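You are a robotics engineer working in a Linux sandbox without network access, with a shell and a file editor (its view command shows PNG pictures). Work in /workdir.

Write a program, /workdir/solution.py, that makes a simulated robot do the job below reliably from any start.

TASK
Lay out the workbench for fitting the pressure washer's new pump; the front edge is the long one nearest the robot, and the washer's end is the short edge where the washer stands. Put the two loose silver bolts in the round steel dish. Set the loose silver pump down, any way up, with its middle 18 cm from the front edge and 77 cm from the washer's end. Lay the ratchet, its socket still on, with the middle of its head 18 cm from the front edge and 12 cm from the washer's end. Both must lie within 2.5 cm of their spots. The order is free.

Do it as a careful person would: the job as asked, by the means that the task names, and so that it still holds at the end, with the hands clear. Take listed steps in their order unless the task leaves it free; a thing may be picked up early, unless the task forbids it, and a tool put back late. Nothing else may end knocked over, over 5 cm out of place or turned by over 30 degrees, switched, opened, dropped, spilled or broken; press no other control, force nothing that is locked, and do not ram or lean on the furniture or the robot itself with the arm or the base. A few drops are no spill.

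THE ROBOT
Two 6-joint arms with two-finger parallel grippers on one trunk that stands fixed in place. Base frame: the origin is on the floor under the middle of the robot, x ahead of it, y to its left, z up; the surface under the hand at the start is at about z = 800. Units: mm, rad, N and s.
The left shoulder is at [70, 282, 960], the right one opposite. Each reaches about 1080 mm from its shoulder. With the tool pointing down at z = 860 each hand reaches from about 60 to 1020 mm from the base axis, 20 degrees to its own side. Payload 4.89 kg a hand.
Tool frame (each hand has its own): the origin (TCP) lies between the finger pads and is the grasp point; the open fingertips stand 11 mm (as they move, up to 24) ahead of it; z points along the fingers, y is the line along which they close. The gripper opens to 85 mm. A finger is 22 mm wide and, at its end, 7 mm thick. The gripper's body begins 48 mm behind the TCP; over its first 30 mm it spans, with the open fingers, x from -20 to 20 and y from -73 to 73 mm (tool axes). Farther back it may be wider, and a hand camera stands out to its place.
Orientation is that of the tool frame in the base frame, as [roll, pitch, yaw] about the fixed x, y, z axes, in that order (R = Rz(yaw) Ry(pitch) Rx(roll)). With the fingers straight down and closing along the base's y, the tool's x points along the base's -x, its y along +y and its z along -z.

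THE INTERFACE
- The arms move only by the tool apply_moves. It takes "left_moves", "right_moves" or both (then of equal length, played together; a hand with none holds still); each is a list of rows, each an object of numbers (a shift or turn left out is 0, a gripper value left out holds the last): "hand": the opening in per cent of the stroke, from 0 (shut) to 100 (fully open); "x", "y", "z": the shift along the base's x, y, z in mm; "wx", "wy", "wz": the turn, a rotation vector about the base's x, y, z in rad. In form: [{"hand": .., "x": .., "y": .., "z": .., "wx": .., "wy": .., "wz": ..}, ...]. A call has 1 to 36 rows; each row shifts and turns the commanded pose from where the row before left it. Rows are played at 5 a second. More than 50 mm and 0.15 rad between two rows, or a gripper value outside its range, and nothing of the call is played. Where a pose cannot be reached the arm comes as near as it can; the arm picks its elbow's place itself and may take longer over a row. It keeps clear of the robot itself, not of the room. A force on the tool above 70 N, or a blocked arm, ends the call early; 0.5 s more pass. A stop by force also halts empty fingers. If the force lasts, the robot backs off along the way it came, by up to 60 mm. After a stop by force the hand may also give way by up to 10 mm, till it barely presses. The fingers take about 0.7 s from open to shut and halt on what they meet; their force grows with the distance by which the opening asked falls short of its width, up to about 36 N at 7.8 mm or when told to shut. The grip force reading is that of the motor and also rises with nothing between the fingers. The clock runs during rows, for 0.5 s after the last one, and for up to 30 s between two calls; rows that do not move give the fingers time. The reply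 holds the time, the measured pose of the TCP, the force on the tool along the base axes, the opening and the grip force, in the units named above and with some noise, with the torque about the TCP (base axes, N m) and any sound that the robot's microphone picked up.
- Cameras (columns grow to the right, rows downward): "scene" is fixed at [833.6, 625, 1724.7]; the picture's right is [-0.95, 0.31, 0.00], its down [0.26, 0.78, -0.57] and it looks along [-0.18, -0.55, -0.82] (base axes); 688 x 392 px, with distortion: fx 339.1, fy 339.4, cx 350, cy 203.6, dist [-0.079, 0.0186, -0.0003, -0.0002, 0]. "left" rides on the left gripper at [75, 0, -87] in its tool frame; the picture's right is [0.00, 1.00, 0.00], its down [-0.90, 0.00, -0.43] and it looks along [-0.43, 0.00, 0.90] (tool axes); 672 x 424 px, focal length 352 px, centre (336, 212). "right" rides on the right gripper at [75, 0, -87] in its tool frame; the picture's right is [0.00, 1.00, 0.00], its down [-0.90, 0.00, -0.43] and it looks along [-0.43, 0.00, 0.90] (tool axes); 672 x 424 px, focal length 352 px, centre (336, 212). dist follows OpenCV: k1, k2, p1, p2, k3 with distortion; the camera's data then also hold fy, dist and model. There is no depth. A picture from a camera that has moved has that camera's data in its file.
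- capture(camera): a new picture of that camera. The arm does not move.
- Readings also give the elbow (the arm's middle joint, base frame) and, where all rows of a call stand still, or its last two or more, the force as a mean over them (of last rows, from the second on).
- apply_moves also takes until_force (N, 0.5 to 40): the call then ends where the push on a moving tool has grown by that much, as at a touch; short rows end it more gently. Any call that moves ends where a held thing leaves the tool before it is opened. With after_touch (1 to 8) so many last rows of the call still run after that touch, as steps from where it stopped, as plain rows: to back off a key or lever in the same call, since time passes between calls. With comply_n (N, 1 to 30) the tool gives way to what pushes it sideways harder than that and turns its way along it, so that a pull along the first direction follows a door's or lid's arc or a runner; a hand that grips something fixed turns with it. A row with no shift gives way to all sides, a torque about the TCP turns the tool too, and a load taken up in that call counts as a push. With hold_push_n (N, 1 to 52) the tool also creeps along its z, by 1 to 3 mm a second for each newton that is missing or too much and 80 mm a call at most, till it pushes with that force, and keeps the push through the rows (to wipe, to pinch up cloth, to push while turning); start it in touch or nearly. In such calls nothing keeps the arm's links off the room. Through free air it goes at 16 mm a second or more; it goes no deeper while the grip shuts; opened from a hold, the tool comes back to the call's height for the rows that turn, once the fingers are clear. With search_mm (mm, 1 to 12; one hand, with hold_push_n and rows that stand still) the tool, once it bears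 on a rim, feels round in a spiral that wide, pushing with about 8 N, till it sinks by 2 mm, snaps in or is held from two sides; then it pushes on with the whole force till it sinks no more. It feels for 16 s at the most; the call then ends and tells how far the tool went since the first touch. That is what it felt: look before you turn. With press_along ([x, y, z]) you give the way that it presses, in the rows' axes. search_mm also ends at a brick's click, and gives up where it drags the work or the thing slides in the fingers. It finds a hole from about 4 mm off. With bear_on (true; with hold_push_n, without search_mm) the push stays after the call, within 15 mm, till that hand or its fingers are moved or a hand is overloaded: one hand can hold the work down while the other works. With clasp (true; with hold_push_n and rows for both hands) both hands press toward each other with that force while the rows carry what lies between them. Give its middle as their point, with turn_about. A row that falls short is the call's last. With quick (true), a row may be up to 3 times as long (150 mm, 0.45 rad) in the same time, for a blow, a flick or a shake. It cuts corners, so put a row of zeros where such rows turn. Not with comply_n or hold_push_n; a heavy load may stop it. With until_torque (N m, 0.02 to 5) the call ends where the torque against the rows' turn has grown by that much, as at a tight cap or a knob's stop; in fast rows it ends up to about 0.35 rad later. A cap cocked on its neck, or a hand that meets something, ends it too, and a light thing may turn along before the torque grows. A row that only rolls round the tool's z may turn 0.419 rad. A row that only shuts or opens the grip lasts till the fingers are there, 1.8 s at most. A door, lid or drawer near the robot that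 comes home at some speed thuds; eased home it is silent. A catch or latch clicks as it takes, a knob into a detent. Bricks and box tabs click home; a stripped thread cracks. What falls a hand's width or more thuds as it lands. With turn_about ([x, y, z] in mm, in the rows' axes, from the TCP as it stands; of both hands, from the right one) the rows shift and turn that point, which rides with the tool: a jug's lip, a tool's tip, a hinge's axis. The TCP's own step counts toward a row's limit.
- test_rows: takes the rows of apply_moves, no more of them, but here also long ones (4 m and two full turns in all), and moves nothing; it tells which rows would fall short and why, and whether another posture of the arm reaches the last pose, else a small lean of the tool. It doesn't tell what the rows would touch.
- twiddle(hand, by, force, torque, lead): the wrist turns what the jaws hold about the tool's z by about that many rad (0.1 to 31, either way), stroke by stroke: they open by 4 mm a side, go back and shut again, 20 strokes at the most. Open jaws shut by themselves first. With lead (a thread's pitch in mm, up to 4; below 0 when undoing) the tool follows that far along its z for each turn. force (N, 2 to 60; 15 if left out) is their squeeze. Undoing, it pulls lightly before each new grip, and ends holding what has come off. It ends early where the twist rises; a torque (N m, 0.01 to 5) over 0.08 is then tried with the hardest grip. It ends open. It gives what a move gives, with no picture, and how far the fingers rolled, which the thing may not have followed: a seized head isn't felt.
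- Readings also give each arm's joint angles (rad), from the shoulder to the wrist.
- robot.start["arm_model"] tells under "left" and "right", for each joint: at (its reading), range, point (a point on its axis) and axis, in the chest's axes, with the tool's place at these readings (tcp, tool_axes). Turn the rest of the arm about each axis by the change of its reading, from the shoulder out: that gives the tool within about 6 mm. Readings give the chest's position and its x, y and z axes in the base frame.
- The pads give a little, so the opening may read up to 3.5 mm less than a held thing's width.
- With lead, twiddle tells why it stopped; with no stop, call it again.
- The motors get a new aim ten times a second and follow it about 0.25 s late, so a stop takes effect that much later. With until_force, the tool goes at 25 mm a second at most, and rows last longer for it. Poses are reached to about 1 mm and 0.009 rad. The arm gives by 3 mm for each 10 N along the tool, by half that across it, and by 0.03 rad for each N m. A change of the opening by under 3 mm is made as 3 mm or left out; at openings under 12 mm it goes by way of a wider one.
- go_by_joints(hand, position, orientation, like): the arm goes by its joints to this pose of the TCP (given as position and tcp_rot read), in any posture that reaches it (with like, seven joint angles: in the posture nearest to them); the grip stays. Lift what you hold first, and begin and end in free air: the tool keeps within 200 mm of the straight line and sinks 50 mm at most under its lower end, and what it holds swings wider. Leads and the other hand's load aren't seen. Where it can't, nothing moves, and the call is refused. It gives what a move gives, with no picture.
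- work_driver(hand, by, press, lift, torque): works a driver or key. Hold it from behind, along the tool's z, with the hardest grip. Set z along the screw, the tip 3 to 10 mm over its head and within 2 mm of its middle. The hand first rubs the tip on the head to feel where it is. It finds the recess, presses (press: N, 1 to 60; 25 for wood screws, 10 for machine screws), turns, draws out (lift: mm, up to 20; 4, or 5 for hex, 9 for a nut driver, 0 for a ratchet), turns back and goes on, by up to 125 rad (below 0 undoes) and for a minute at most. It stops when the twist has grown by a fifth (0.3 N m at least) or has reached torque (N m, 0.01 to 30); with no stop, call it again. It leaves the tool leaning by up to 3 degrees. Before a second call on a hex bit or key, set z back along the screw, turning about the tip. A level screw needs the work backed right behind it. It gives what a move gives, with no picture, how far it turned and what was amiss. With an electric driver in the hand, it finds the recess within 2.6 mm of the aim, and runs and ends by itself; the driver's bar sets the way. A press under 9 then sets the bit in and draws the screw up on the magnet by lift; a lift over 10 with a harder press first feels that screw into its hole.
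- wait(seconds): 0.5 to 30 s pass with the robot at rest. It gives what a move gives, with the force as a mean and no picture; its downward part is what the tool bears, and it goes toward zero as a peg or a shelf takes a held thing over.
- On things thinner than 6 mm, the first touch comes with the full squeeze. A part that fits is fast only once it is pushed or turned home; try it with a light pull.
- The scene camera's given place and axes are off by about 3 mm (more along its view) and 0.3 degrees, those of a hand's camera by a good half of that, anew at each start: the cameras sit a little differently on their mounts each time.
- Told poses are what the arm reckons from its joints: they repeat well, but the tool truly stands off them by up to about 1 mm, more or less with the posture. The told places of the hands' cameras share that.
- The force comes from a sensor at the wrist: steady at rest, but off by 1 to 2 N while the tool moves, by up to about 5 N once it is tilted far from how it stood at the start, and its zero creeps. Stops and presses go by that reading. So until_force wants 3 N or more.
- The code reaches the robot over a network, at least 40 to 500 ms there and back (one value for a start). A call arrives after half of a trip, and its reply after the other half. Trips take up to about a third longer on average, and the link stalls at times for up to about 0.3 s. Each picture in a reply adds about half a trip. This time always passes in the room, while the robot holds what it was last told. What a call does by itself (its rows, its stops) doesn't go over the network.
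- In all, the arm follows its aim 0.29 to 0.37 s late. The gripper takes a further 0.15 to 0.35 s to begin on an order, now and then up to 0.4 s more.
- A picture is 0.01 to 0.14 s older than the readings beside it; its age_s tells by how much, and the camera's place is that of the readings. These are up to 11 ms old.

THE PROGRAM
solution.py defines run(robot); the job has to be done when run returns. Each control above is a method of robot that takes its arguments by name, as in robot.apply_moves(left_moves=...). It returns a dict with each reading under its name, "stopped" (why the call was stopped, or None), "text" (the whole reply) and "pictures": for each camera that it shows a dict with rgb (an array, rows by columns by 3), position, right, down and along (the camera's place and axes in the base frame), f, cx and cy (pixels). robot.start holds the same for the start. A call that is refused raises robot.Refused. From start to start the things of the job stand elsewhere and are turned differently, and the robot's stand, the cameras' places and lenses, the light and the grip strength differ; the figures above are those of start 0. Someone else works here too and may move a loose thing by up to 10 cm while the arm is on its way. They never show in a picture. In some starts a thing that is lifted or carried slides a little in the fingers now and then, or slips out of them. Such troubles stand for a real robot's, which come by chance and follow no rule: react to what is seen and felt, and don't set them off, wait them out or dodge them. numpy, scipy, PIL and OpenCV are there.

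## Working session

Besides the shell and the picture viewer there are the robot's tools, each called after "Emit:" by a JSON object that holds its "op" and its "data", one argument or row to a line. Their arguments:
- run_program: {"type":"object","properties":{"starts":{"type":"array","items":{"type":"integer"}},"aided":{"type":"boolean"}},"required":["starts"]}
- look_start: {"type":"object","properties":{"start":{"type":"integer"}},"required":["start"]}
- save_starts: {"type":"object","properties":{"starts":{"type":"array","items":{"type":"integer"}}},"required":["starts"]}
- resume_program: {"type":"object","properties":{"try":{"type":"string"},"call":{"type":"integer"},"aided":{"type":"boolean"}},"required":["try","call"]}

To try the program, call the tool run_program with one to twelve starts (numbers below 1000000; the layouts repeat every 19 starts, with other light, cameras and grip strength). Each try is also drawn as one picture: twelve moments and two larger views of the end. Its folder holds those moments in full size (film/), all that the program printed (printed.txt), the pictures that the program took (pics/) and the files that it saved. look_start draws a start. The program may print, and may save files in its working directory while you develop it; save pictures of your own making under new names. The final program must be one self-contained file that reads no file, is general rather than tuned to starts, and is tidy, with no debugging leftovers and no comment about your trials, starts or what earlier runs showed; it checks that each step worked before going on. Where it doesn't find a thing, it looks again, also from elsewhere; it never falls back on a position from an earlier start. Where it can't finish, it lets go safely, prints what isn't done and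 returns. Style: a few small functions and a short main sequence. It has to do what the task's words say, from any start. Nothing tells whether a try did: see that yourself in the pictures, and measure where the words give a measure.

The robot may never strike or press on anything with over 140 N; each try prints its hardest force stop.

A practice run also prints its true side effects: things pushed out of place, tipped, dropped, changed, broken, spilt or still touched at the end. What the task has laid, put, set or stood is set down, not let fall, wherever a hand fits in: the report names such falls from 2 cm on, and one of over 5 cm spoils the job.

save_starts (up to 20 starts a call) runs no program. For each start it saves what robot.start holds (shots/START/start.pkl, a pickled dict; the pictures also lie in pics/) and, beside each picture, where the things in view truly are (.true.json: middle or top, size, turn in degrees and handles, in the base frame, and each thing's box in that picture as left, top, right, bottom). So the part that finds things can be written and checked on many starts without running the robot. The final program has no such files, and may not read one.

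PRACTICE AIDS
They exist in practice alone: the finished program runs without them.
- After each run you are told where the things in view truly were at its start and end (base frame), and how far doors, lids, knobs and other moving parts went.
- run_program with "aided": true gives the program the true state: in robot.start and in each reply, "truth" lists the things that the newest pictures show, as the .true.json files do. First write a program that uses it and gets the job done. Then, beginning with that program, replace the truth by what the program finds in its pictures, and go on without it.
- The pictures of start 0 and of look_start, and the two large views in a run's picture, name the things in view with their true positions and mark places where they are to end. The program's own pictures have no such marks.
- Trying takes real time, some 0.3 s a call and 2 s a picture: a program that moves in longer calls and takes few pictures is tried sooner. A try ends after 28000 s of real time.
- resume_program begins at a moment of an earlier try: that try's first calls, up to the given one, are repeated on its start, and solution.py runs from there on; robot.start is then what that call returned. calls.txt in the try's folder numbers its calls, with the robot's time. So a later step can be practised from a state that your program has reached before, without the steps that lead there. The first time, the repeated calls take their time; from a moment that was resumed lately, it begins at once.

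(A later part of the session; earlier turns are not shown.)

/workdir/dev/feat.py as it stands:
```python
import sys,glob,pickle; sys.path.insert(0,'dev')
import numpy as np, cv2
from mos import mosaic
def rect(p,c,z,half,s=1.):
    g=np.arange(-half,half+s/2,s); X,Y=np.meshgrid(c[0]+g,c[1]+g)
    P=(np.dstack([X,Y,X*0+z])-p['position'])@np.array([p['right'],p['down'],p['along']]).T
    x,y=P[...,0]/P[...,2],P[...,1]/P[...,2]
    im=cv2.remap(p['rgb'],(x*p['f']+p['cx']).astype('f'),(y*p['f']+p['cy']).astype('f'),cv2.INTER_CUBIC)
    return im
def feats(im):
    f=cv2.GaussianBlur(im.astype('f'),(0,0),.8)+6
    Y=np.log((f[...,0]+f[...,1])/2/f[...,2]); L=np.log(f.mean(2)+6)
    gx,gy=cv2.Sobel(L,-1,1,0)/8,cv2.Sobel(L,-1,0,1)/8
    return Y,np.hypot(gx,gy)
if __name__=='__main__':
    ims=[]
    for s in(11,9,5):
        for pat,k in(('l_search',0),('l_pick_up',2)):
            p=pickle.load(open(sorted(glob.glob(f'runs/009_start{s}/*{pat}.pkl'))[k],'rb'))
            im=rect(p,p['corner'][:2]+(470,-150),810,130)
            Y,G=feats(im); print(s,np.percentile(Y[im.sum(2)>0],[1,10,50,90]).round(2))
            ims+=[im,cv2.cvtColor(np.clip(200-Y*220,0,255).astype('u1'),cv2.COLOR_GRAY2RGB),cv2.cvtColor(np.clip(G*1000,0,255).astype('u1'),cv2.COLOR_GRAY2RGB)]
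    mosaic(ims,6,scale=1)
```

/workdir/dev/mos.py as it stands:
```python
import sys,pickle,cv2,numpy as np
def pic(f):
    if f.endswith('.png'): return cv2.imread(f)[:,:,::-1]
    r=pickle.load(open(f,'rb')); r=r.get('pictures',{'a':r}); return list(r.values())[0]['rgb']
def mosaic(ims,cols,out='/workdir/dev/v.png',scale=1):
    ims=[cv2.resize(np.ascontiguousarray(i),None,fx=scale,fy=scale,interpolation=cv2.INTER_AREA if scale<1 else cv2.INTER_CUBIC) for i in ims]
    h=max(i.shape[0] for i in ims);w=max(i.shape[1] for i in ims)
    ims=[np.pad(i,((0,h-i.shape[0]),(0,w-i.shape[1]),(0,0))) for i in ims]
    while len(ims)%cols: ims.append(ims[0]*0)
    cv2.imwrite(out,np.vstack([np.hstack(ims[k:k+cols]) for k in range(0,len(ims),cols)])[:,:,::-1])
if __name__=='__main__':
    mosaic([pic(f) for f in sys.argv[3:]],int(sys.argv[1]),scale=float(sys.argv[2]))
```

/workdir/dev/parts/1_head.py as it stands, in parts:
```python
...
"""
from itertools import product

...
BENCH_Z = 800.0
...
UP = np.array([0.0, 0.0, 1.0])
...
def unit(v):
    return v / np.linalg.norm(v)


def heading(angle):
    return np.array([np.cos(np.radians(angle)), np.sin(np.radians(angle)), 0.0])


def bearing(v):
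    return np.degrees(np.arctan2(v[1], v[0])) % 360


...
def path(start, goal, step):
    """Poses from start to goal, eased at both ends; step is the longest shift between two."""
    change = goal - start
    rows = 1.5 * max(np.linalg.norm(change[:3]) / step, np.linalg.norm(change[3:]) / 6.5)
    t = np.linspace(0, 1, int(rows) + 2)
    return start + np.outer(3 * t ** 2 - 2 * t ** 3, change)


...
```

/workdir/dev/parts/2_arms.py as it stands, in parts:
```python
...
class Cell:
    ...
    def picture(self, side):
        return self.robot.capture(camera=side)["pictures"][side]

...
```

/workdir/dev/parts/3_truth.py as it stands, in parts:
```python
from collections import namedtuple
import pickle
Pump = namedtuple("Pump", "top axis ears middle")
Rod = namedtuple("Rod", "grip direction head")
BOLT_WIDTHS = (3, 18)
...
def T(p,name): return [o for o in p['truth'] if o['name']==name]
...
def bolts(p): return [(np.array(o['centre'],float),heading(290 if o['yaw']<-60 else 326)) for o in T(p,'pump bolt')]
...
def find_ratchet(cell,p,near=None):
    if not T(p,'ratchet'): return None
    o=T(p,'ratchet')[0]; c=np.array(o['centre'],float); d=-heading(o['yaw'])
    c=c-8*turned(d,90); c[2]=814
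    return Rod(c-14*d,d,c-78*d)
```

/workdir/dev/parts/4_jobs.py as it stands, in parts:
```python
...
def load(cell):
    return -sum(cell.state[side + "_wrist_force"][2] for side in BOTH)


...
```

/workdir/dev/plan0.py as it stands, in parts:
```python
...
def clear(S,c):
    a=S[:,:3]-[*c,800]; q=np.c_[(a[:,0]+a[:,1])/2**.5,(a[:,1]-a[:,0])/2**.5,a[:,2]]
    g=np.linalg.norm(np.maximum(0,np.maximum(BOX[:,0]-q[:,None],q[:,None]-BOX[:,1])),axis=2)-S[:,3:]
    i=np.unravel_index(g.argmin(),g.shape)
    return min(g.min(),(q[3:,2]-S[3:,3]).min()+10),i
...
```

View /workdir/dev/v.png

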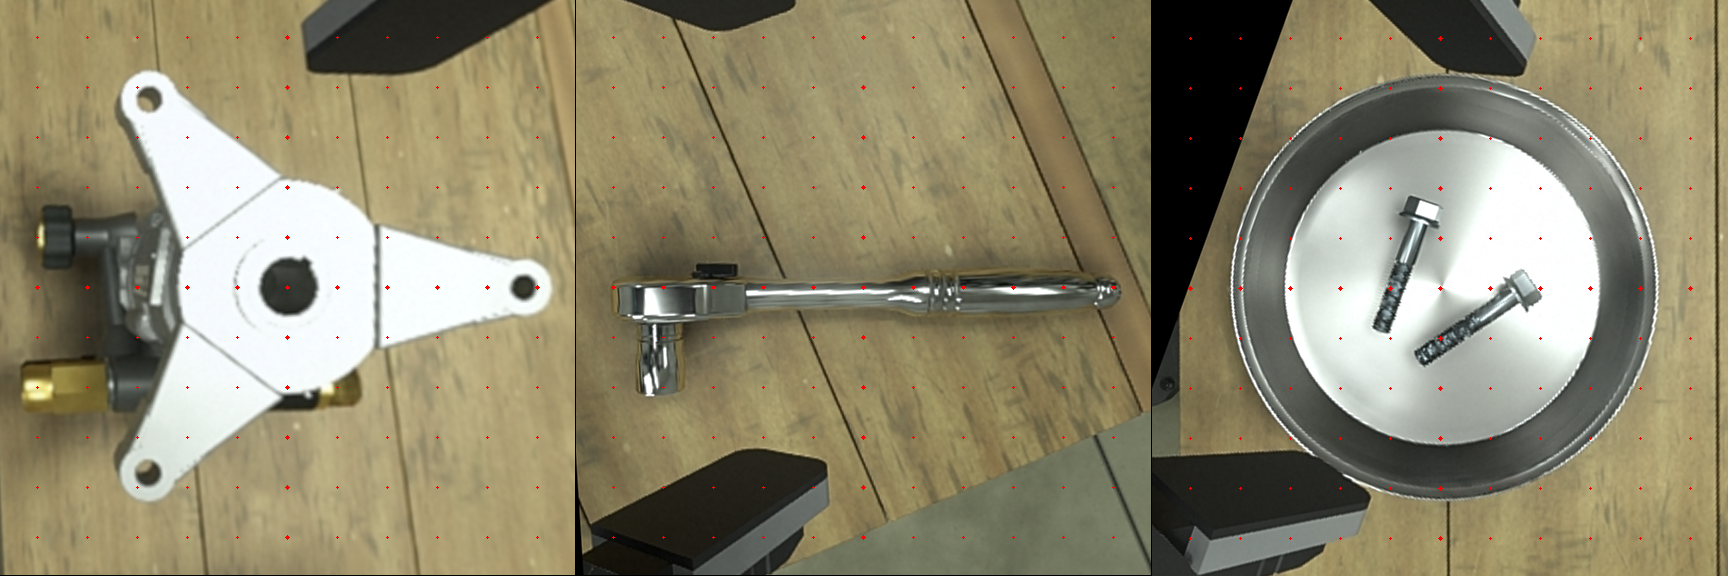

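```bash
cd /workdir/dev/parts; cat > 3_vision.py <<'E'
# ---------------------------------------------------------------- seeing

Pump = namedtuple("Pump", "top axis ears middle")
Rod = namedtuple("Rod", "grip direction head")

FLANGE_HEIGHT = 143
FLANGE_HOLES = np.array([(0, 0, 0)] + [93.4 * heading(angle) for angle in (0, 126.7, -126.7)])
DISH_RADIUS, DISH_RIM, DISH_FLOOR = 74, 42, 14


def camera_rays(picture, points):
    """Where points lie in a picture, in focal lengths from its centre."""
    local = (points - picture["position"]) @ np.array([picture[k] for k in ("right", "down", "along")]).T
    return local[..., :2] / np.maximum(local[..., 2:], 1)


class TopView:
    """A hand camera's picture, redrawn as a map of the level plane at a height over the bench."""

    def __init__(self, picture, height, reach, cell_size=1.0):
        eye, along = np.array(picture["position"]), np.array(picture["along"])
        sight = along - 0.15 * np.array(picture["down"])
        centre = eye + sight * (BENCH_Z + height - eye[2]) / sight[2]
        steps = np.arange(-reach, reach, cell_size)
        self.cell_size = cell_size
        self.points = centre + np.dstack([*np.meshgrid(steps, steps), np.zeros((len(steps),) * 2)])
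        x, y = np.moveaxis(camera_rays(picture, self.points), 2, 0).astype(np.float32)
        columns, rows = picture["f"] * x + picture["cx"], picture["f"] * y + picture["cy"]
        rgb = np.asarray(picture["rgb"], np.float32)
        inside = (np.minimum(columns, rows) > 2) & (columns < rgb.shape[1] - 3) & (rows < rgb.shape[0] - 3)
        fingers = (y > 0.12) & (abs(x) > 0.33) & (abs(x) < 0.55 + 0.7 * (y - 0.12) + 2 * np.maximum(0, y - 0.35))
        self.seen = inside & ~fingers
        log = np.log(cv2.remap(cv2.GaussianBlur(rgb, (0, 0), 0.8), columns, rows, cv2.INTER_LINEAR,
                               borderMode=cv2.BORDER_REPLICATE) + 8)
        self.warmth = log[..., 0] - log[..., 2]
        self.slope = (cv2.Sobel(log[..., 1], -1, 1, 0) + 1j * cv2.Sobel(log[..., 1], -1, 0, 1)) / (8 * cell_size)

    def greyness(self):
        """From 0 on the yellow wood to 1 on steel."""
        wood = np.percentile(self.warmth[self.seen], 75)
        return np.clip((wood - self.warmth - 0.11) / 0.18, 0, 1)

    def offsets(self, reach):
        steps = np.arange(-(reach // self.cell_size), reach // self.cell_size + 1) * self.cell_size
        return np.add(*np.meshgrid(steps, 1j * steps))

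    def circles(self, radius):
        """For each cell, the share of a circle around it that runs along an edge."""
        edges = self.seen * self.slope ** 2 / (abs(self.slope) ** 2 + 0.03 ** 2)
        offsets = self.offsets(radius + 4)
        ring = np.exp(-((abs(offsets) - radius) / (0.8 + radius / 60)) ** 2)
        ring = ring / ring.sum() * np.exp(2j * np.angle(offsets))
        return correlate(edges.real, ring.real) + correlate(edges.imag, ring.imag)

    def outlines(self, evidence, shape, reach, step):
        """For each cell, the best contrast between a shape and its surround, and its heading."""
        evidence = np.where(self.seen, evidence - 0.5, 0)
        best, angles = np.full(evidence.shape, -1.0), np.zeros(evidence.shape)
        disc = np.uint8(abs(self.offsets(8)) <= 8)
        for angle in range(0, 360, step):
            local = self.offsets(reach) * np.exp(-1j * np.radians(angle))
            body = shape(local.real, local.imag)
            surround = cv2.dilate(np.uint8(body), disc) - body
            score = correlate(evidence, body / body.sum() - surround / surround.sum())
            angles[score > best] = angle
            best = np.maximum(best, score)
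        return best, angles

    def distances(self, point):
        return np.linalg.norm((self.points - point)[..., :2], axis=2)

    def peaks(self, score, least, apart):
        """Cells where the score peaks, the highest first."""
        score = score.copy()
        while score.max() > least:
            peak = np.unravel_index(score.argmax(), score.shape)
            yield peak
            score[self.distances(self.points[peak]) < apart] = least


def correlate(image, kernel):
    return cv2.filter2D(np.float32(image), -1, np.float32(kernel), borderType=cv2.BORDER_CONSTANT)


def bench_edge(picture, inward):
    """Points where floor gives way to wood, going along the base's x or against its y."""
    view = TopView(picture, 0, 330)
    wood = np.percentile(view.warmth[view.seen], 80)
    floor = np.where(view.seen, np.clip((wood - view.warmth - 0.13) / 0.08, -1, 1), 0)
    points = view.points
    if inward == "-y":
        floor, points = floor[::-1].T, points[::-1].swapaxes(0, 1)
    step = correlate(floor, np.r_[[1] * 20, 0, [-1] * 20][None] / 40)
    lines = np.flatnonzero(step.max(axis=1) > 0.75)
    return points[lines, step[lines].argmax(axis=1)]


def on_one_line(points, about):
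    """The points on the best filled straight line, whose heading is within 8 degrees of about."""
    best = points[:0]
    for angle in np.arange(about - 8, about + 8, 0.25):
        offsets = points @ heading(angle + 90)
        close = abs(offsets[:, None] - offsets[::5]) < 2.5
        if close.sum(axis=0).max(initial=0) > len(best):
            best = points[close[:, close.sum(axis=0).argmax()]]
    return best


def find_bench(left_picture, right_picture):
    """The corner of the front edge and the washer's end, and the heading from front to back."""
    front = [on_one_line(bench_edge(picture, "x"), 90) for picture in (left_picture, right_picture)]
    end = on_one_line(bench_edge(left_picture, "-y"), 0)
    if min(map(len, front + [end])) < 70:
        return None
    points = np.concatenate(front)
    slope, intercept = np.polyfit(points[:, 1], points[:, 0], 1)
    if np.std(points[:, 0] - slope * points[:, 1]) > 3:
        return None
    along, start = unit(np.array([slope, 1, 0])), np.array([intercept, 0, BENCH_Z])
    return start + along * np.median((end - start) @ along), bearing(along) - 90


def fit_flange(picture, holes):
    """The pump whose bore and three ear holes lie on the lines of sight to these points."""
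    def placed(guess):
        return guess[:3] + Rotation.from_euler("zxy", guess[3:], degrees=True).apply(FLANGE_HOLES)

    def misfit(guess):
        pixels = picture["f"] * (camera_rays(picture, placed(guess)) - camera_rays(picture, holes))
        return np.r_[pixels.ravel(), (guess[2] - BENCH_Z - FLANGE_HEIGHT) / 6, guess[4:] / 25]

    fit = least_squares(misfit, np.r_[holes[0], bearing(holes[1] - holes[0]), 0, 0])
    top, *tips = placed(fit.x)
    ears = [unit(tip - top) for tip in tips]
    axis = unit(np.cross(ears[0], ears[1]))
    return fit.cost, Pump(top, axis, ears, top - 76 * axis)


def find_pump(picture):
    view = TopView(picture, FLANGE_HEIGHT, 240, 0.75)
    bores, holes = view.circles(11.5), view.circles(5.25)
    holes = [view.points[peak] for peak in islice(view.peaks(holes, 0.35, 8), 25)]
    fits = []
    for peak in islice(view.peaks(bores, 0.3, 10), 5):
        bore = view.points[peak]
        around = [hole for hole in holes if 78 < np.linalg.norm(hole - bore) < 110]
        for three in permutations(around, 3):
            gaps = [(bearing(hole - bore) - bearing(three[0] - bore)) % 360 for hole in three[1:]]
            if np.allclose(gaps, (126.7, 233.3), atol=12):
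                fits.append(fit_flange(picture, np.array([bore, *three])))
    cost, pump = min(fits, key=lambda fit: fit[0], default=(np.inf, None))
    return pump if cost < 8 else None


def pump_still_there(picture, pump, ear):
    """Whether the bore and the hole in one ear are seen where they were."""
    for point, radius in ((pump.top, 11.5), (pump.top + 93.4 * ear, 5.25)):
        view = TopView(picture, point[2] - BENCH_Z, 140, 0.75)
        if view.circles(radius)[view.distances(point) < 8].max(initial=0) < 0.35:
            return False
    return True


def find_dish(picture):
    """The point of the bench under the dish's middle."""
    view = TopView(picture, DISH_RIM, 300, 1.5)
    grey = correlate(view.greyness() * view.seen, disc := abs(view.offsets(65)) < 65) / disc.sum()
    for peak in view.peaks(view.circles(DISH_RADIUS) * (grey > 0.6), 0.2, 100):
        return view.points[peak] - DISH_RIM * UP
    return None


def bar(x, y, start, end, width):
    return (start <= x) & (x <= end) & (abs(y) <= width / 2)


def bolt_shape(x, y):
    """A bolt from above, about the point where it is gripped; its head lies toward x."""
    return bar(x, y, -24, 22, 9) | bar(x, y, 21, 30, 14)


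def ratchet_shape(x, y, socket_side):
    """The ratchet from above, about its neck; the socket points to one side, or up (0)."""
    handle = bar(x, y, -35, 30, 13) | bar(x, y, 30, 113, 18)
    if socket_side == 0:
        return handle | bar(x, y, -85, -40, 30)
    return handle | bar(x, y, -85, -33, 18) | bar(y * socket_side, x + 67, 0, 42, 18)


def find_bolts(picture):
    """The bolts that lie on the bench."""
    view = TopView(picture, 6, 260)
    score, angles = view.outlines(view.greyness(), bolt_shape, 42, 6)
    return [Rod(view.points[peak], heading(angles[peak]), view.points[peak] + 26 * heading(angles[peak]))
            for peak in view.peaks(score, 0.6, 20)]


def count_bolts(picture, dish):
    """How many bolts lie in the dish, where they show as rough patches on its smooth floor."""
    view = TopView(picture, DISH_FLOOR + 6, 150)
    rough = np.clip(cv2.blur(abs(view.slope), (3, 3)) / 0.08, 0, 1) * (view.distances(dish) < 52)
    score, angles = view.outlines(rough, bolt_shape, 42, 10)
    return len(list(islice(view.peaks(score, 0.3, 20), 2)))


def find_ratchets(picture):
    """The ratchet, as a list of one; an empty list if it is not in the picture."""
    view = TopView(picture, 14, 280, 1.5)
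    score, angles = max((view.outlines(view.greyness(), partial(ratchet_shape, socket_side=side), 124, 3)
                         for side in (1, 0, -1)), key=lambda found: found[0].max())
    return [Rod(view.points[peak], heading(angles[peak]), view.points[peak] - 64 * heading(angles[peak]))
            for peak in view.peaks(score, 0.45, 500)]


E
python3 - <<'E'
f='1_head.py'; s=open(f).read()
s=s.replace("from itertools import product","from collections import namedtuple\nfrom functools import partial\nfrom itertools import islice, permutations, product")
open(f,'w').write(s)
E
cd /workdir; cat > dev/ev.py <<'E'
import sys,glob,pickle,time,types; sys.path.insert(0,'dev')
import numpy as np, cv2
np.set_printoptions(precision=1,suppress=True,linewidth=220)
def mod(*parts):
    m=types.ModuleType('m'); exec(''.join(open(f'/workdir/dev/parts/{p}.py').read() for p in parts),m.__dict__); return m
V=mod('1_head','3_vision'); TR=mod('1_head','3_truth')
def files(pat,runs='0*'): return sorted(glob.glob(f'/workdir/runs/{runs}/v*{pat}.pkl'))
def ld(f): return pickle.load(open(f,'rb'))
def nm(f): return f.split('/')[-2].replace('_start','s')+'/'+f.split('/')[-1][1:3]
LOG=[]
_pk=V.TopView.peaks
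def pk(self,score,least,apart):
    LOG.append([round(float(score[p]),2) for p in V.islice(_pk(self,score,-1,apart),4)]); return _pk(self,score,least,apart)
V.TopView.peaks=pk
CORN={0:(470,470),1:(470,420),2:(470,420),3:(470,420),4:(470,420),5:(520,470),6:(420,470),7:(470,420),8:(470,470),9:(470,370),10:(420,470),11:(420,370),12:(470,420),13:(420,370),14:(470,520),15:(420,370),16:(470,420),17:(420,370),18:(470,420)}
def corner(f): return np.array([*CORN[int(f.split('/')[-2].split('start')[1])%19],800.])
E
cat > dev/a.py <<'E'
from ev import *
for f in files('l_survey_bench'):
    l,r=ld(f),ld(f.replace('v00_l','v01_r')); t=time.time(); b=V.find_bench(l,r)
    print(nm(f),None if b is None else ((b[0]-corner(f))[:2],round(b[1],2)),[len(V.on_one_line(V.bench_edge(p,k),a)) for p,k,a in((l,'x',90),(r,'x',90),(l,'-y',0))],round(time.time()-t,1))
ff=V.fit_flange; C=[]
def fit(p,h): r=ff(p,h); C.append(round(float(r[0]),1)); return r
V.fit_flange=fit
for f in files('r_locate_pump'):
    p=ld(f); T=TR.find_pump(p); t=time.time(); C.clear(); q=V.find_pump(p)
    print(nm(f),None if q is None else (q.top-T.top,q.middle-T.middle,round(np.degrees(np.arccos(q.axis@T.axis)),1),round(np.degrees(np.arccos(q.ears[0]@T.ears[0])),1)),sorted(C)[:3],LOG[-2:],round(time.time()-t,1))
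E
python3 dev/a.py 2>&1 | sed 's/array//g;s/np.float64//g'
```

```text
008s4/00 (([-10.7,   4.7]), (0.42)) [407, 602, 255] 0.4
009s11/00 (([-6.6,  2.5]), (-0.15)) [250, 519, 389] 0.4
009s14/00 (([-3.4,  0.1]), (-0.39)) [547, 573, 106] 0.3
009s15/00 (([-7.4, -0.5]), (0.26)) [275, 310, 388] 0.3
009s5/00 None [372, 571, 63] 0.3
009s6/00 None [366, 512, 56] 0.4
009s9/00 (([-2.2,  2.8]), (-0.37)) [316, 548, 353] 0.4
008s4/02 (([ 0.1, -0.7,  0.1]), ([0.8, 1.4, 0. ]), (1.7), (0.8)) [0.1] [[0.96, 0.93, 0.93, 0.73], [0.92, 0.6, 0.54, 0.51]] 0.6
008s4/04 (([ 0.4, -1.3,  0.3]), ([ 1.2, -0.9,  0.4]), (0.6), (0.7)) [1.1, 2.2, 18.9] [[0.97, 0.87, 0.78, 0.76], [0.79, 0.57, 0.42, 0.4]] 0.7
008s4/06 (([ 1.7, -0.9, -0.2]), ([ 2.3,  0.8, -0.1]), (1.3), (0.7)) [0.1, 4.6] [[0.95, 0.94, 0.93, 0.88], [0.92, 0.57, 0.5, 0.5]] 0.6
009s11/02 (([-2.4, -0. ,  1.8]), ([-1.7, -0.7,  2.1]), (0.7), (0.6)) [0.3, 17.8, 22.9] [[0.95, 0.87, 0.86, 0.56], [0.9, 0.6, 0.49, 0.41]] 0.7
009s11/04 (([-2.8, -0.7,  2.4]), ([-0.2,  1.4,  2.3]), (2.5), (2.0)) [0.3] [[0.95, 0.95, 0.83, 0.83], [0.81, 0.57, 0.54, 0.47]] 0.6
009s14/02 (([-3.2, -0. ,  3.3]), ([-2.3,  0.6,  3.5]), (0.8), (0.8)) [0.4] [[0.97, 0.94, 0.91, 0.62], [0.75, 0.6, 0.59, 0.55]] 0.6
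009s14/04 (([-2.6, -0.6,  3.6]), ([-1.8,  1.6,  3.5]), (1.8), (0.9)) [0.5] [[0.96, 0.96, 0.87, 0.81], [0.8, 0.57, 0.56, 0.52]] 0.6
009s15/02 (([ 0.8, -2.2, -2.6]), ([ 0.3, -2.8, -2.1]), (0.6), (0.5)) [0.1] [[0.94, 0.94, 0.93, 0.64], [0.85, 0.57, 0.48, 0.43]] 0.5
009s15/04 (([ 0.7, -2. , -0.5]), ([ 0.7, -3.8,  0.3]), (1.5), (0.6)) [0.5] [[0.91, 0.81, 0.79, 0.75], [0.85, 0.5, 0.47, 0.41]] 0.6
009s15/06 (([ 0.8, -2.7, -3. ]), ([ 2.5, -0.4, -3.1]), (2.1), (1.5)) [0.1] [[0.94, 0.94, 0.89, 0.83], [0.81, 0.55, 0.53, 0.48]] 0.6
009s5/02 (([-1.6,  0.9, -0.8]), ([-0.3,  1.4, -0.7]), (1.0), (0.9)) [0.2] [[0.95, 0.94, 0.9, 0.65], [0.88, 0.61, 0.53, 0.48]] 0.5
009s5/04 (([-1.2, -0.1, -1.3]), ([ 0.3,  2. , -1.3]), (1.9), (1.2)) [0.2] [[0.96, 0.95, 0.87, 0.82], [0.8, 0.55, 0.51, 0.49]] 0.6
009s6/02 (([0. , 0.4, 2.7]), ([0.4, 1. , 2.9]), (0.5), (0.5)) [0.5] [[0.95, 0.94, 0.92, 0.53], [0.85, 0.59, 0.45, 0.44]] 0.5
009s6/04 (([ 0.4, -0.3,  1.6]), ([2.1, 1.4, 1.6]), (1.8), (1.3)) [0.2] [[0.94, 0.94, 0.85, 0.83], [0.81, 0.55, 0.53, 0.48]] 0.6
009s9/02 (([-0.7, -1.4, -0.1]), ([ 0.9, -1. ,  0. ]), (1.2), (1.2)) [0.1] [[0.96, 0.92, 0.89, 0.62], [0.88, 0.59, 0.49, 0.44]] 0.6
009s9/04 (([-1.1, -1.3,  0.2]), ([-1.2, -3.6,  1.1]), (1.9), (0.7)) [0.4] [[0.91, 0.88, 0.86, 0.81], [0.86, 0.53, 0.48, 0.45]] 0.6
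009s9/06 (([-0.5, -1.7, -1.2]), ([ 1.5, -0.1, -1.2]), (1.9), (1.7)) [0.1] [[0.94, 0.9, 0.87, 0.84], [0.82, 0.56, 0.5, 0.45]] 0.6
```

```bash
cd /workdir; cat > dev/a.py <<'E'
from ev import *
from feat import rect; from mos import mosaic
ims=[]
for f in [files('l_survey_bench')[k] for k in(0,1,2,3)]:
    l=ld(f); c=corner(f); a=rect(l,c[:2],800,40,.25).copy(); cv2.drawMarker(a,(160,160),(255,0,0),cv2.MARKER_CROSS,60)
    for k,ab in(('x',90),('-y',0)):
        for q in V.on_one_line(V.bench_edge(l,k),ab)[::3]: cv2.circle(a,(int(160+(q[0]-c[0])*4),int(160+(q[1]-c[1])*4)),1,(0,0,255),-1)
    ims.append(a)
mosaic(ims,4)
for f in files('survey_bench'):
    l=ld(f); c=corner(f); P=V.on_one_line(V.bench_edge(l,'x'),90)-c; print(nm(f),np.polyfit(P[:,1]-P[:,1].mean(),P[:,0],1)*(57,1),end=';')
E
python3 dev/a.py
```

```text
008s4/00 [  0.4 -10.8];008s4/01 [ 0.1 -5. ];009s11/00 [ 0.1 -6.2];009s11/01 [-0.2 -8.6];009s14/00 [ 0.2 -4.8];009s14/01 [ 0.1 -9. ];009s15/00 [ 0.2 -7.1];009s15/01 [ 0.1 -3.9];009s5/00 [ 0.2 -3.8];009s5/01 [ 0.2 -6.7];009s6/00 [ 0.2 -5.8];009s6/01 [-0.1 -6. ];009s9/00 [ 0.3 -2.7];009s9/01 [ 0.2 -6.4];
```

View /workdir/dev/v.png

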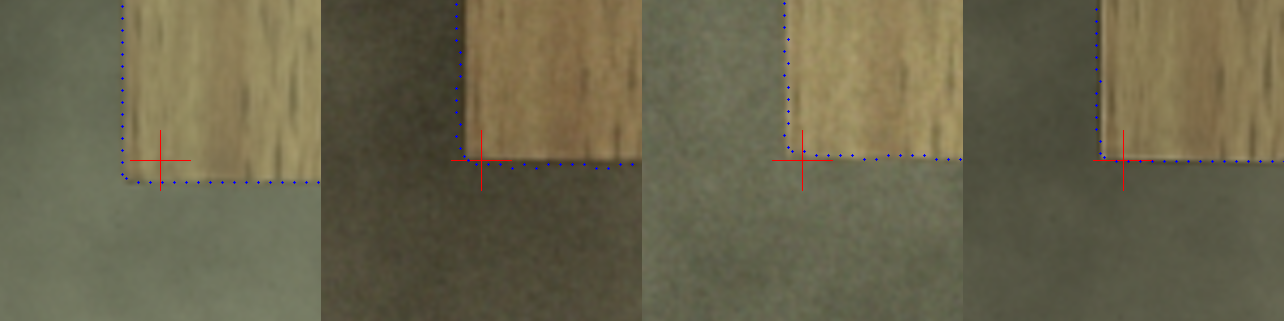

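```bash
cd /workdir; cat > dev/a.py <<'E'
from ev import *
import collections
out=collections.defaultdict(list)
for f in files('r_locate_dish'):
    p=ld(f); T=TR.find_dish(p); d=V.find_dish(p); s=LOG[-1][:2]
    o='%s %s'%(None if d is None else int(np.linalg.norm(d-T)),s)
    if p['position'][2]<1170 and '008' not in f:
        n=V.count_bolts(p,d); o+=' n%d/%d%s'%(n,sum(np.linalg.norm((c-T)[:2])<70 for c,_ in TR.bolts(p)),LOG[-1][:3])
    out[nm(f)[:-3]].append(o)
for k in out: print(k,' | '.join(out[k]).replace('0.','.').replace(', ',' '))
for f in files('r_take_pump'):
    p=ld(f); T=TR.find_pump(p); print(V.pump_still_there(p,T,T.ears[0]),end=' ')
out=collections.defaultdict(list)
for f in sorted(files('l_search')+files('l_pick_up')):
    p=ld(f); B=[c for c,_ in TR.bolts(p)]; t=time.time()
    b=V.find_bolts(p); sb=LOG[-1][:len(b)+1]; t1=time.time(); r=V.find_ratchets(p); sr=LOG[-1][0]; R=TR.find_ratchet(None,p)
    out[nm(f)[:-3]].append('%s b%s%s r%s%s'%(f.split('_')[-1][0],[(int(min(np.linalg.norm(x.grip+3*x.direction-c) for c in B))if B else 99,round(V.bearing(x.direction))) for x in b],sb,[(int(np.linalg.norm(x.head-R.head)),round(V.bearing(x.direction))) for x in r],sr))
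print(t1-t,time.time()-t1)
for k in out: print(k,' | '.join(out[k]).replace('0.','.').replace(', ',' '))
E
python3 dev/a.py 2>&1 | sed 's/array//g;s/np.float64//g'
```

```text
008s4 1 [.56 .22] | None [.0 -.0] | 9 [.56 .21] | 2 [.47 .23] | 9 [.58 .21]
009s11 2 [.61 -.0] n2/0[.37 .34 .3] | 3 [.45 .22] n2/1[.4 .39 .27] | 1 [.6 .0] n2/1[.51 .35 .32] | 3 [.47 .18] n2/2[.54 .45 .38] | 2 [.58 .0] n2/2[.51 .43 .34]
009s14 2 [.65 -.0] n2/0[.39 .38 .3] | 2 [.45 .26] n2/1[.42 .39 .35] | 2 [.61 .14] n2/1[.52 .38 .36] | 6 [.47 .2] n2/2[.52 .45 .41] | 2 [.6 .13] n2/2[.51 .44 .37]
009s15 3 [.61 -.0] n0/0[.28 .25 .25] | 5 [.44 .3] n2/1[.4 .4 .3] | 2 [.53 .1] n2/1[.53 .34 .32] | 3 [.5 .18] n2/2[.57 .48 .42] | 1 [.53 .11] n2/2[.53 .45 .33]
009s5 1 [.64 .0] n0/0[.25 .23 .21] | 0 [.45 .26] n2/1[.38 .37 .32] | 1 [.62 .08] n2/1[.62 .44 .42] | 1 [.5 .18] n2/2[.6 .53 .45] | 0 [.61 .07] n2/2[.61 .48 .43]
009s6 1 [.61 -.0] n0/0[.26 .25 .24] | 1 [.4 .23] n2/1[.42 .39 .37] | 2 [.57 .01] n2/1[.59 .41 .38] | 1 [.45 .17] n2/2[.6 .45 .44] | 1 [.56 .01] n2/2[.59 .49 .39]
009s9 3 [.52 -.0] n2/0[.32 .3 .3] | 4 [.38 .28] n2/1[.41 .37 .29] | 2 [.52 -.0] n2/1[.6 .39 .38] | 3 [.47 .19] n2/2[.57 .43 .41] | 1 [.54 .0] n2/2[.59 .52 .38]
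True True 1.0515508651733398 2.9968535900115967
008s4 s b[(2 324) (2 288) (115 234) (86 234) (84 54) (86 54)][.77 .72 .72 .7] r[(1 54)].62 | u b[(7 324) (2 294)][.74 .71 .52] r[].34 | s b[(2 324) (115 234) (86 234) (83 54) (87 54) (90 54)][.77 .72 .69 .67] r[(2 54)].62 | u b[(3 324)][.78 .54] r[].43 | s b[(547 234) (456 234) (480 54)][.72 .7 .67 .6] r[(1 54)].62 | u b[(449 234) (477 54)][.66 .63 .6] r[(7 54)].58 | s b[(329 24) (389 204) (345 24) (315 24) (361 24) (376 24) (298 198)][.76 .76 .73 .69] r[(2 24)].69
009s11 s b[(1 324) (78 54) (80 54) (82 54) (107 234) (89 54) (104 138)][.81 .76 .71 .69] r[(4 57)].67 | u b[(2 324) (6 294)][.72 .66 .53] r[].35 | s b[(1 324) (78 54) (80 54) (81 54) (104 234) (89 54)][.83 .77 .72 .69] r[(4 57)].66 | u b[(5 324)][.78 .57] r[].44 | s b[(453 54) (434 54) (470 54) (516 234) (488 54) (377 318)][.77 .72 .7 .67] r[(5 57)].66 | u b[(440 54) (417 234) (458 54)][.68 .64 .63 .57] r[(10 54)].59 | s b[(284 24) (300 24) (268 24) (331 204) (317 24) (250 198) (234 204)][.77 .74 .69 .68] r[(3 24)].59
009s14 s b[(2 324) (81 54) (84 54) (82 54) (106 234) (91 54) (102 144)][.84 .77 .71 .69] r[(8 57)].65 | u b[(0 288) (0 324)][.74 .74 .55] r[].35 | s b[(2 324) (81 54) (82 54) (84 54) (105 234) (92 54)][.82 .77 .73 .69] r[(7 57)].66 | u b[(2 324)][.79 .55] r[].44 | s b[(430 54) (449 54) (411 54) (495 234) (467 54) (353 138)][.76 .7 .68 .65] r[(7 57)].65 | u b[(420 54) (401 54) (433 240)][.72 .67 .62 .57] r[(2 57)].6
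009s15 s b[(2 324) (81 54) (84 54) (85 54) (89 54) (106 234)][.84 .75 .69 .65] r[(7 57)].66 | u b[(5 288) (1 324)][.73 .73 .56] r[].34 | s b[(2 324) (81 54) (84 54) (85 54) (105 234) (91 54)][.84 .74 .68 .68] r[(5 57)].66 | u b[(6 324)][.78 .54] r[].41 | s b[(486 54) (504 54) (470 54) (544 234) (521 54)][.75 .69 .68 .63] r[(6 57)].67 | u b[(476 54) (498 54)][.62 .61 .55] r[(9 54)].56 | s b[(300 24) (318 24) (275 204) (336 24) (349 204) (259 198) (244 204)][.76 .71 .68 .66] r[(3 24)].59
009s5 s b[(1 324) (80 54) (83 54) (82 54) (106 234) (90 54) (105 138)][.82 .78 .7 .69] r[(5 57)].66 | u b[(5 294) (3 324)][.77 .72 .56] r[].34 | s b[(1 324) (80 54) (82 54) (84 54) (106 234) (89 54) (104 144)][.82 .76 .7 .69] r[(2 57)].65 | u b[(5 324)][.78 .55] r[].42 | s b[(477 54) (494 54) (461 54) (535 234) (511 54) (409 138)][.77 .71 .68 .66] r[(3 57)].65 | u b[(535 234) (523 54)][.65 .6 .59] r[(3 54)].64 | s b[(279 24) (298 24) (332 204) (316 24) (253 204)][.76 .73 .67 .67] r[(2 24)].58
009s6 s b[(2 324) (78 54) (80 54) (103 234) (81 54) (87 54)][.82 .78 .72 .69] r[(5 57)].65 | u b[(3 288) (2 324)][.78 .74 .57] r[].35 | s b[(2 324) (78 54) (81 54) (81 54) (104 234) (88 54)][.82 .78 .71 .7] r[(4 57)].65 | u b[(3 324)][.77 .56] r[].41 | s b[(465 54) (483 54) (447 54) (527 234) (501 54) (392 138)][.79 .71 .7 .68] r[(5 57)].64 | u b[(471 54) (453 54)][.66 .63 .56] r[(6 57)].59
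009s9 s b[(2 324) (79 54) (84 54) (80 54) (105 234) (107 138) (85 54)][.84 .74 .68 .67] r[(1 57)].68 | u b[(9 294) (4 324)][.73 .73 .54] r[].34 | s b[(3 324) (79 54) (81 54) (105 234) (80 54) (86 54) (105 318)][.85 .74 .7 .67] r[(2 57)].68 | u b[(12 324)][.78 .56] r[].42 | s b[(462 54) (445 54) (529 234) (480 54) (499 54) (389 318) (511 234)][.74 .7 .69 .68] r[(0 57)].67 | u b[(455 54) (433 234) (473 54)][.71 .66 .63 .56] r[(13 54)].61 | s b[(296 24) (313 24) (274 204) (346 204) (330 24) (260 198) (245 204)][.78 .74 .71 .69] r[(4 24)].6
```

```bash
cd /workdir; cat > dev/a.py <<'E'
from ev import *
from mos import mosaic; from feat import rect
ims=[]
def g(a): return cv2.cvtColor(np.uint8(np.clip(a,0,1)*255),cv2.COLOR_GRAY2RGB)
def crop(v,a,c,h):
    i,j=np.unravel_index(v.distances(c).argmin(),a.shape[:2]); a=np.pad(a,((h,h),(h,h),(0,0))); return a[i:i+2*h,j:j+2*h]
for f in [files('r_locate_dish','009_start11')[k] for k in(0,-1)]+[files('r_locate_dish','009_start9')[-1]]:
    p=ld(f); d=V.find_dish(p); v=V.TopView(p,20,150)
    L=np.log(rect(p,d,820,70).astype('f')[:140,:140,1]+8); L=cv2.GaussianBlur(L,(0,0),.7)
    k=np.ones((15,15),'u1'); bh=cv2.morphologyEx(L,cv2.MORPH_BLACKHAT,cv2.getStructuringElement(cv2.MORPH_ELLIPSE,(17,17)))
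    ims+=[rect(p,d,820,70)[:140,:140],crop(v,g(abs(v.slope)/.16),d,70),g(bh/.6)]
for f in files('l_pick_up','009_start9'):
    p=ld(f); B=TR.bolts(p); c=p['corner']+(465,-135,0); v=V.TopView(p,6,260)
    ims+=[rect(p,c,806,70)[:140,:140],crop(v,g(v.greyness()),c,70),crop(v,g(v.seen*1.),c,70)]
mosaic(ims,9,scale=1.3)
E
python3 dev/a.py
```

```text
(no output)
```

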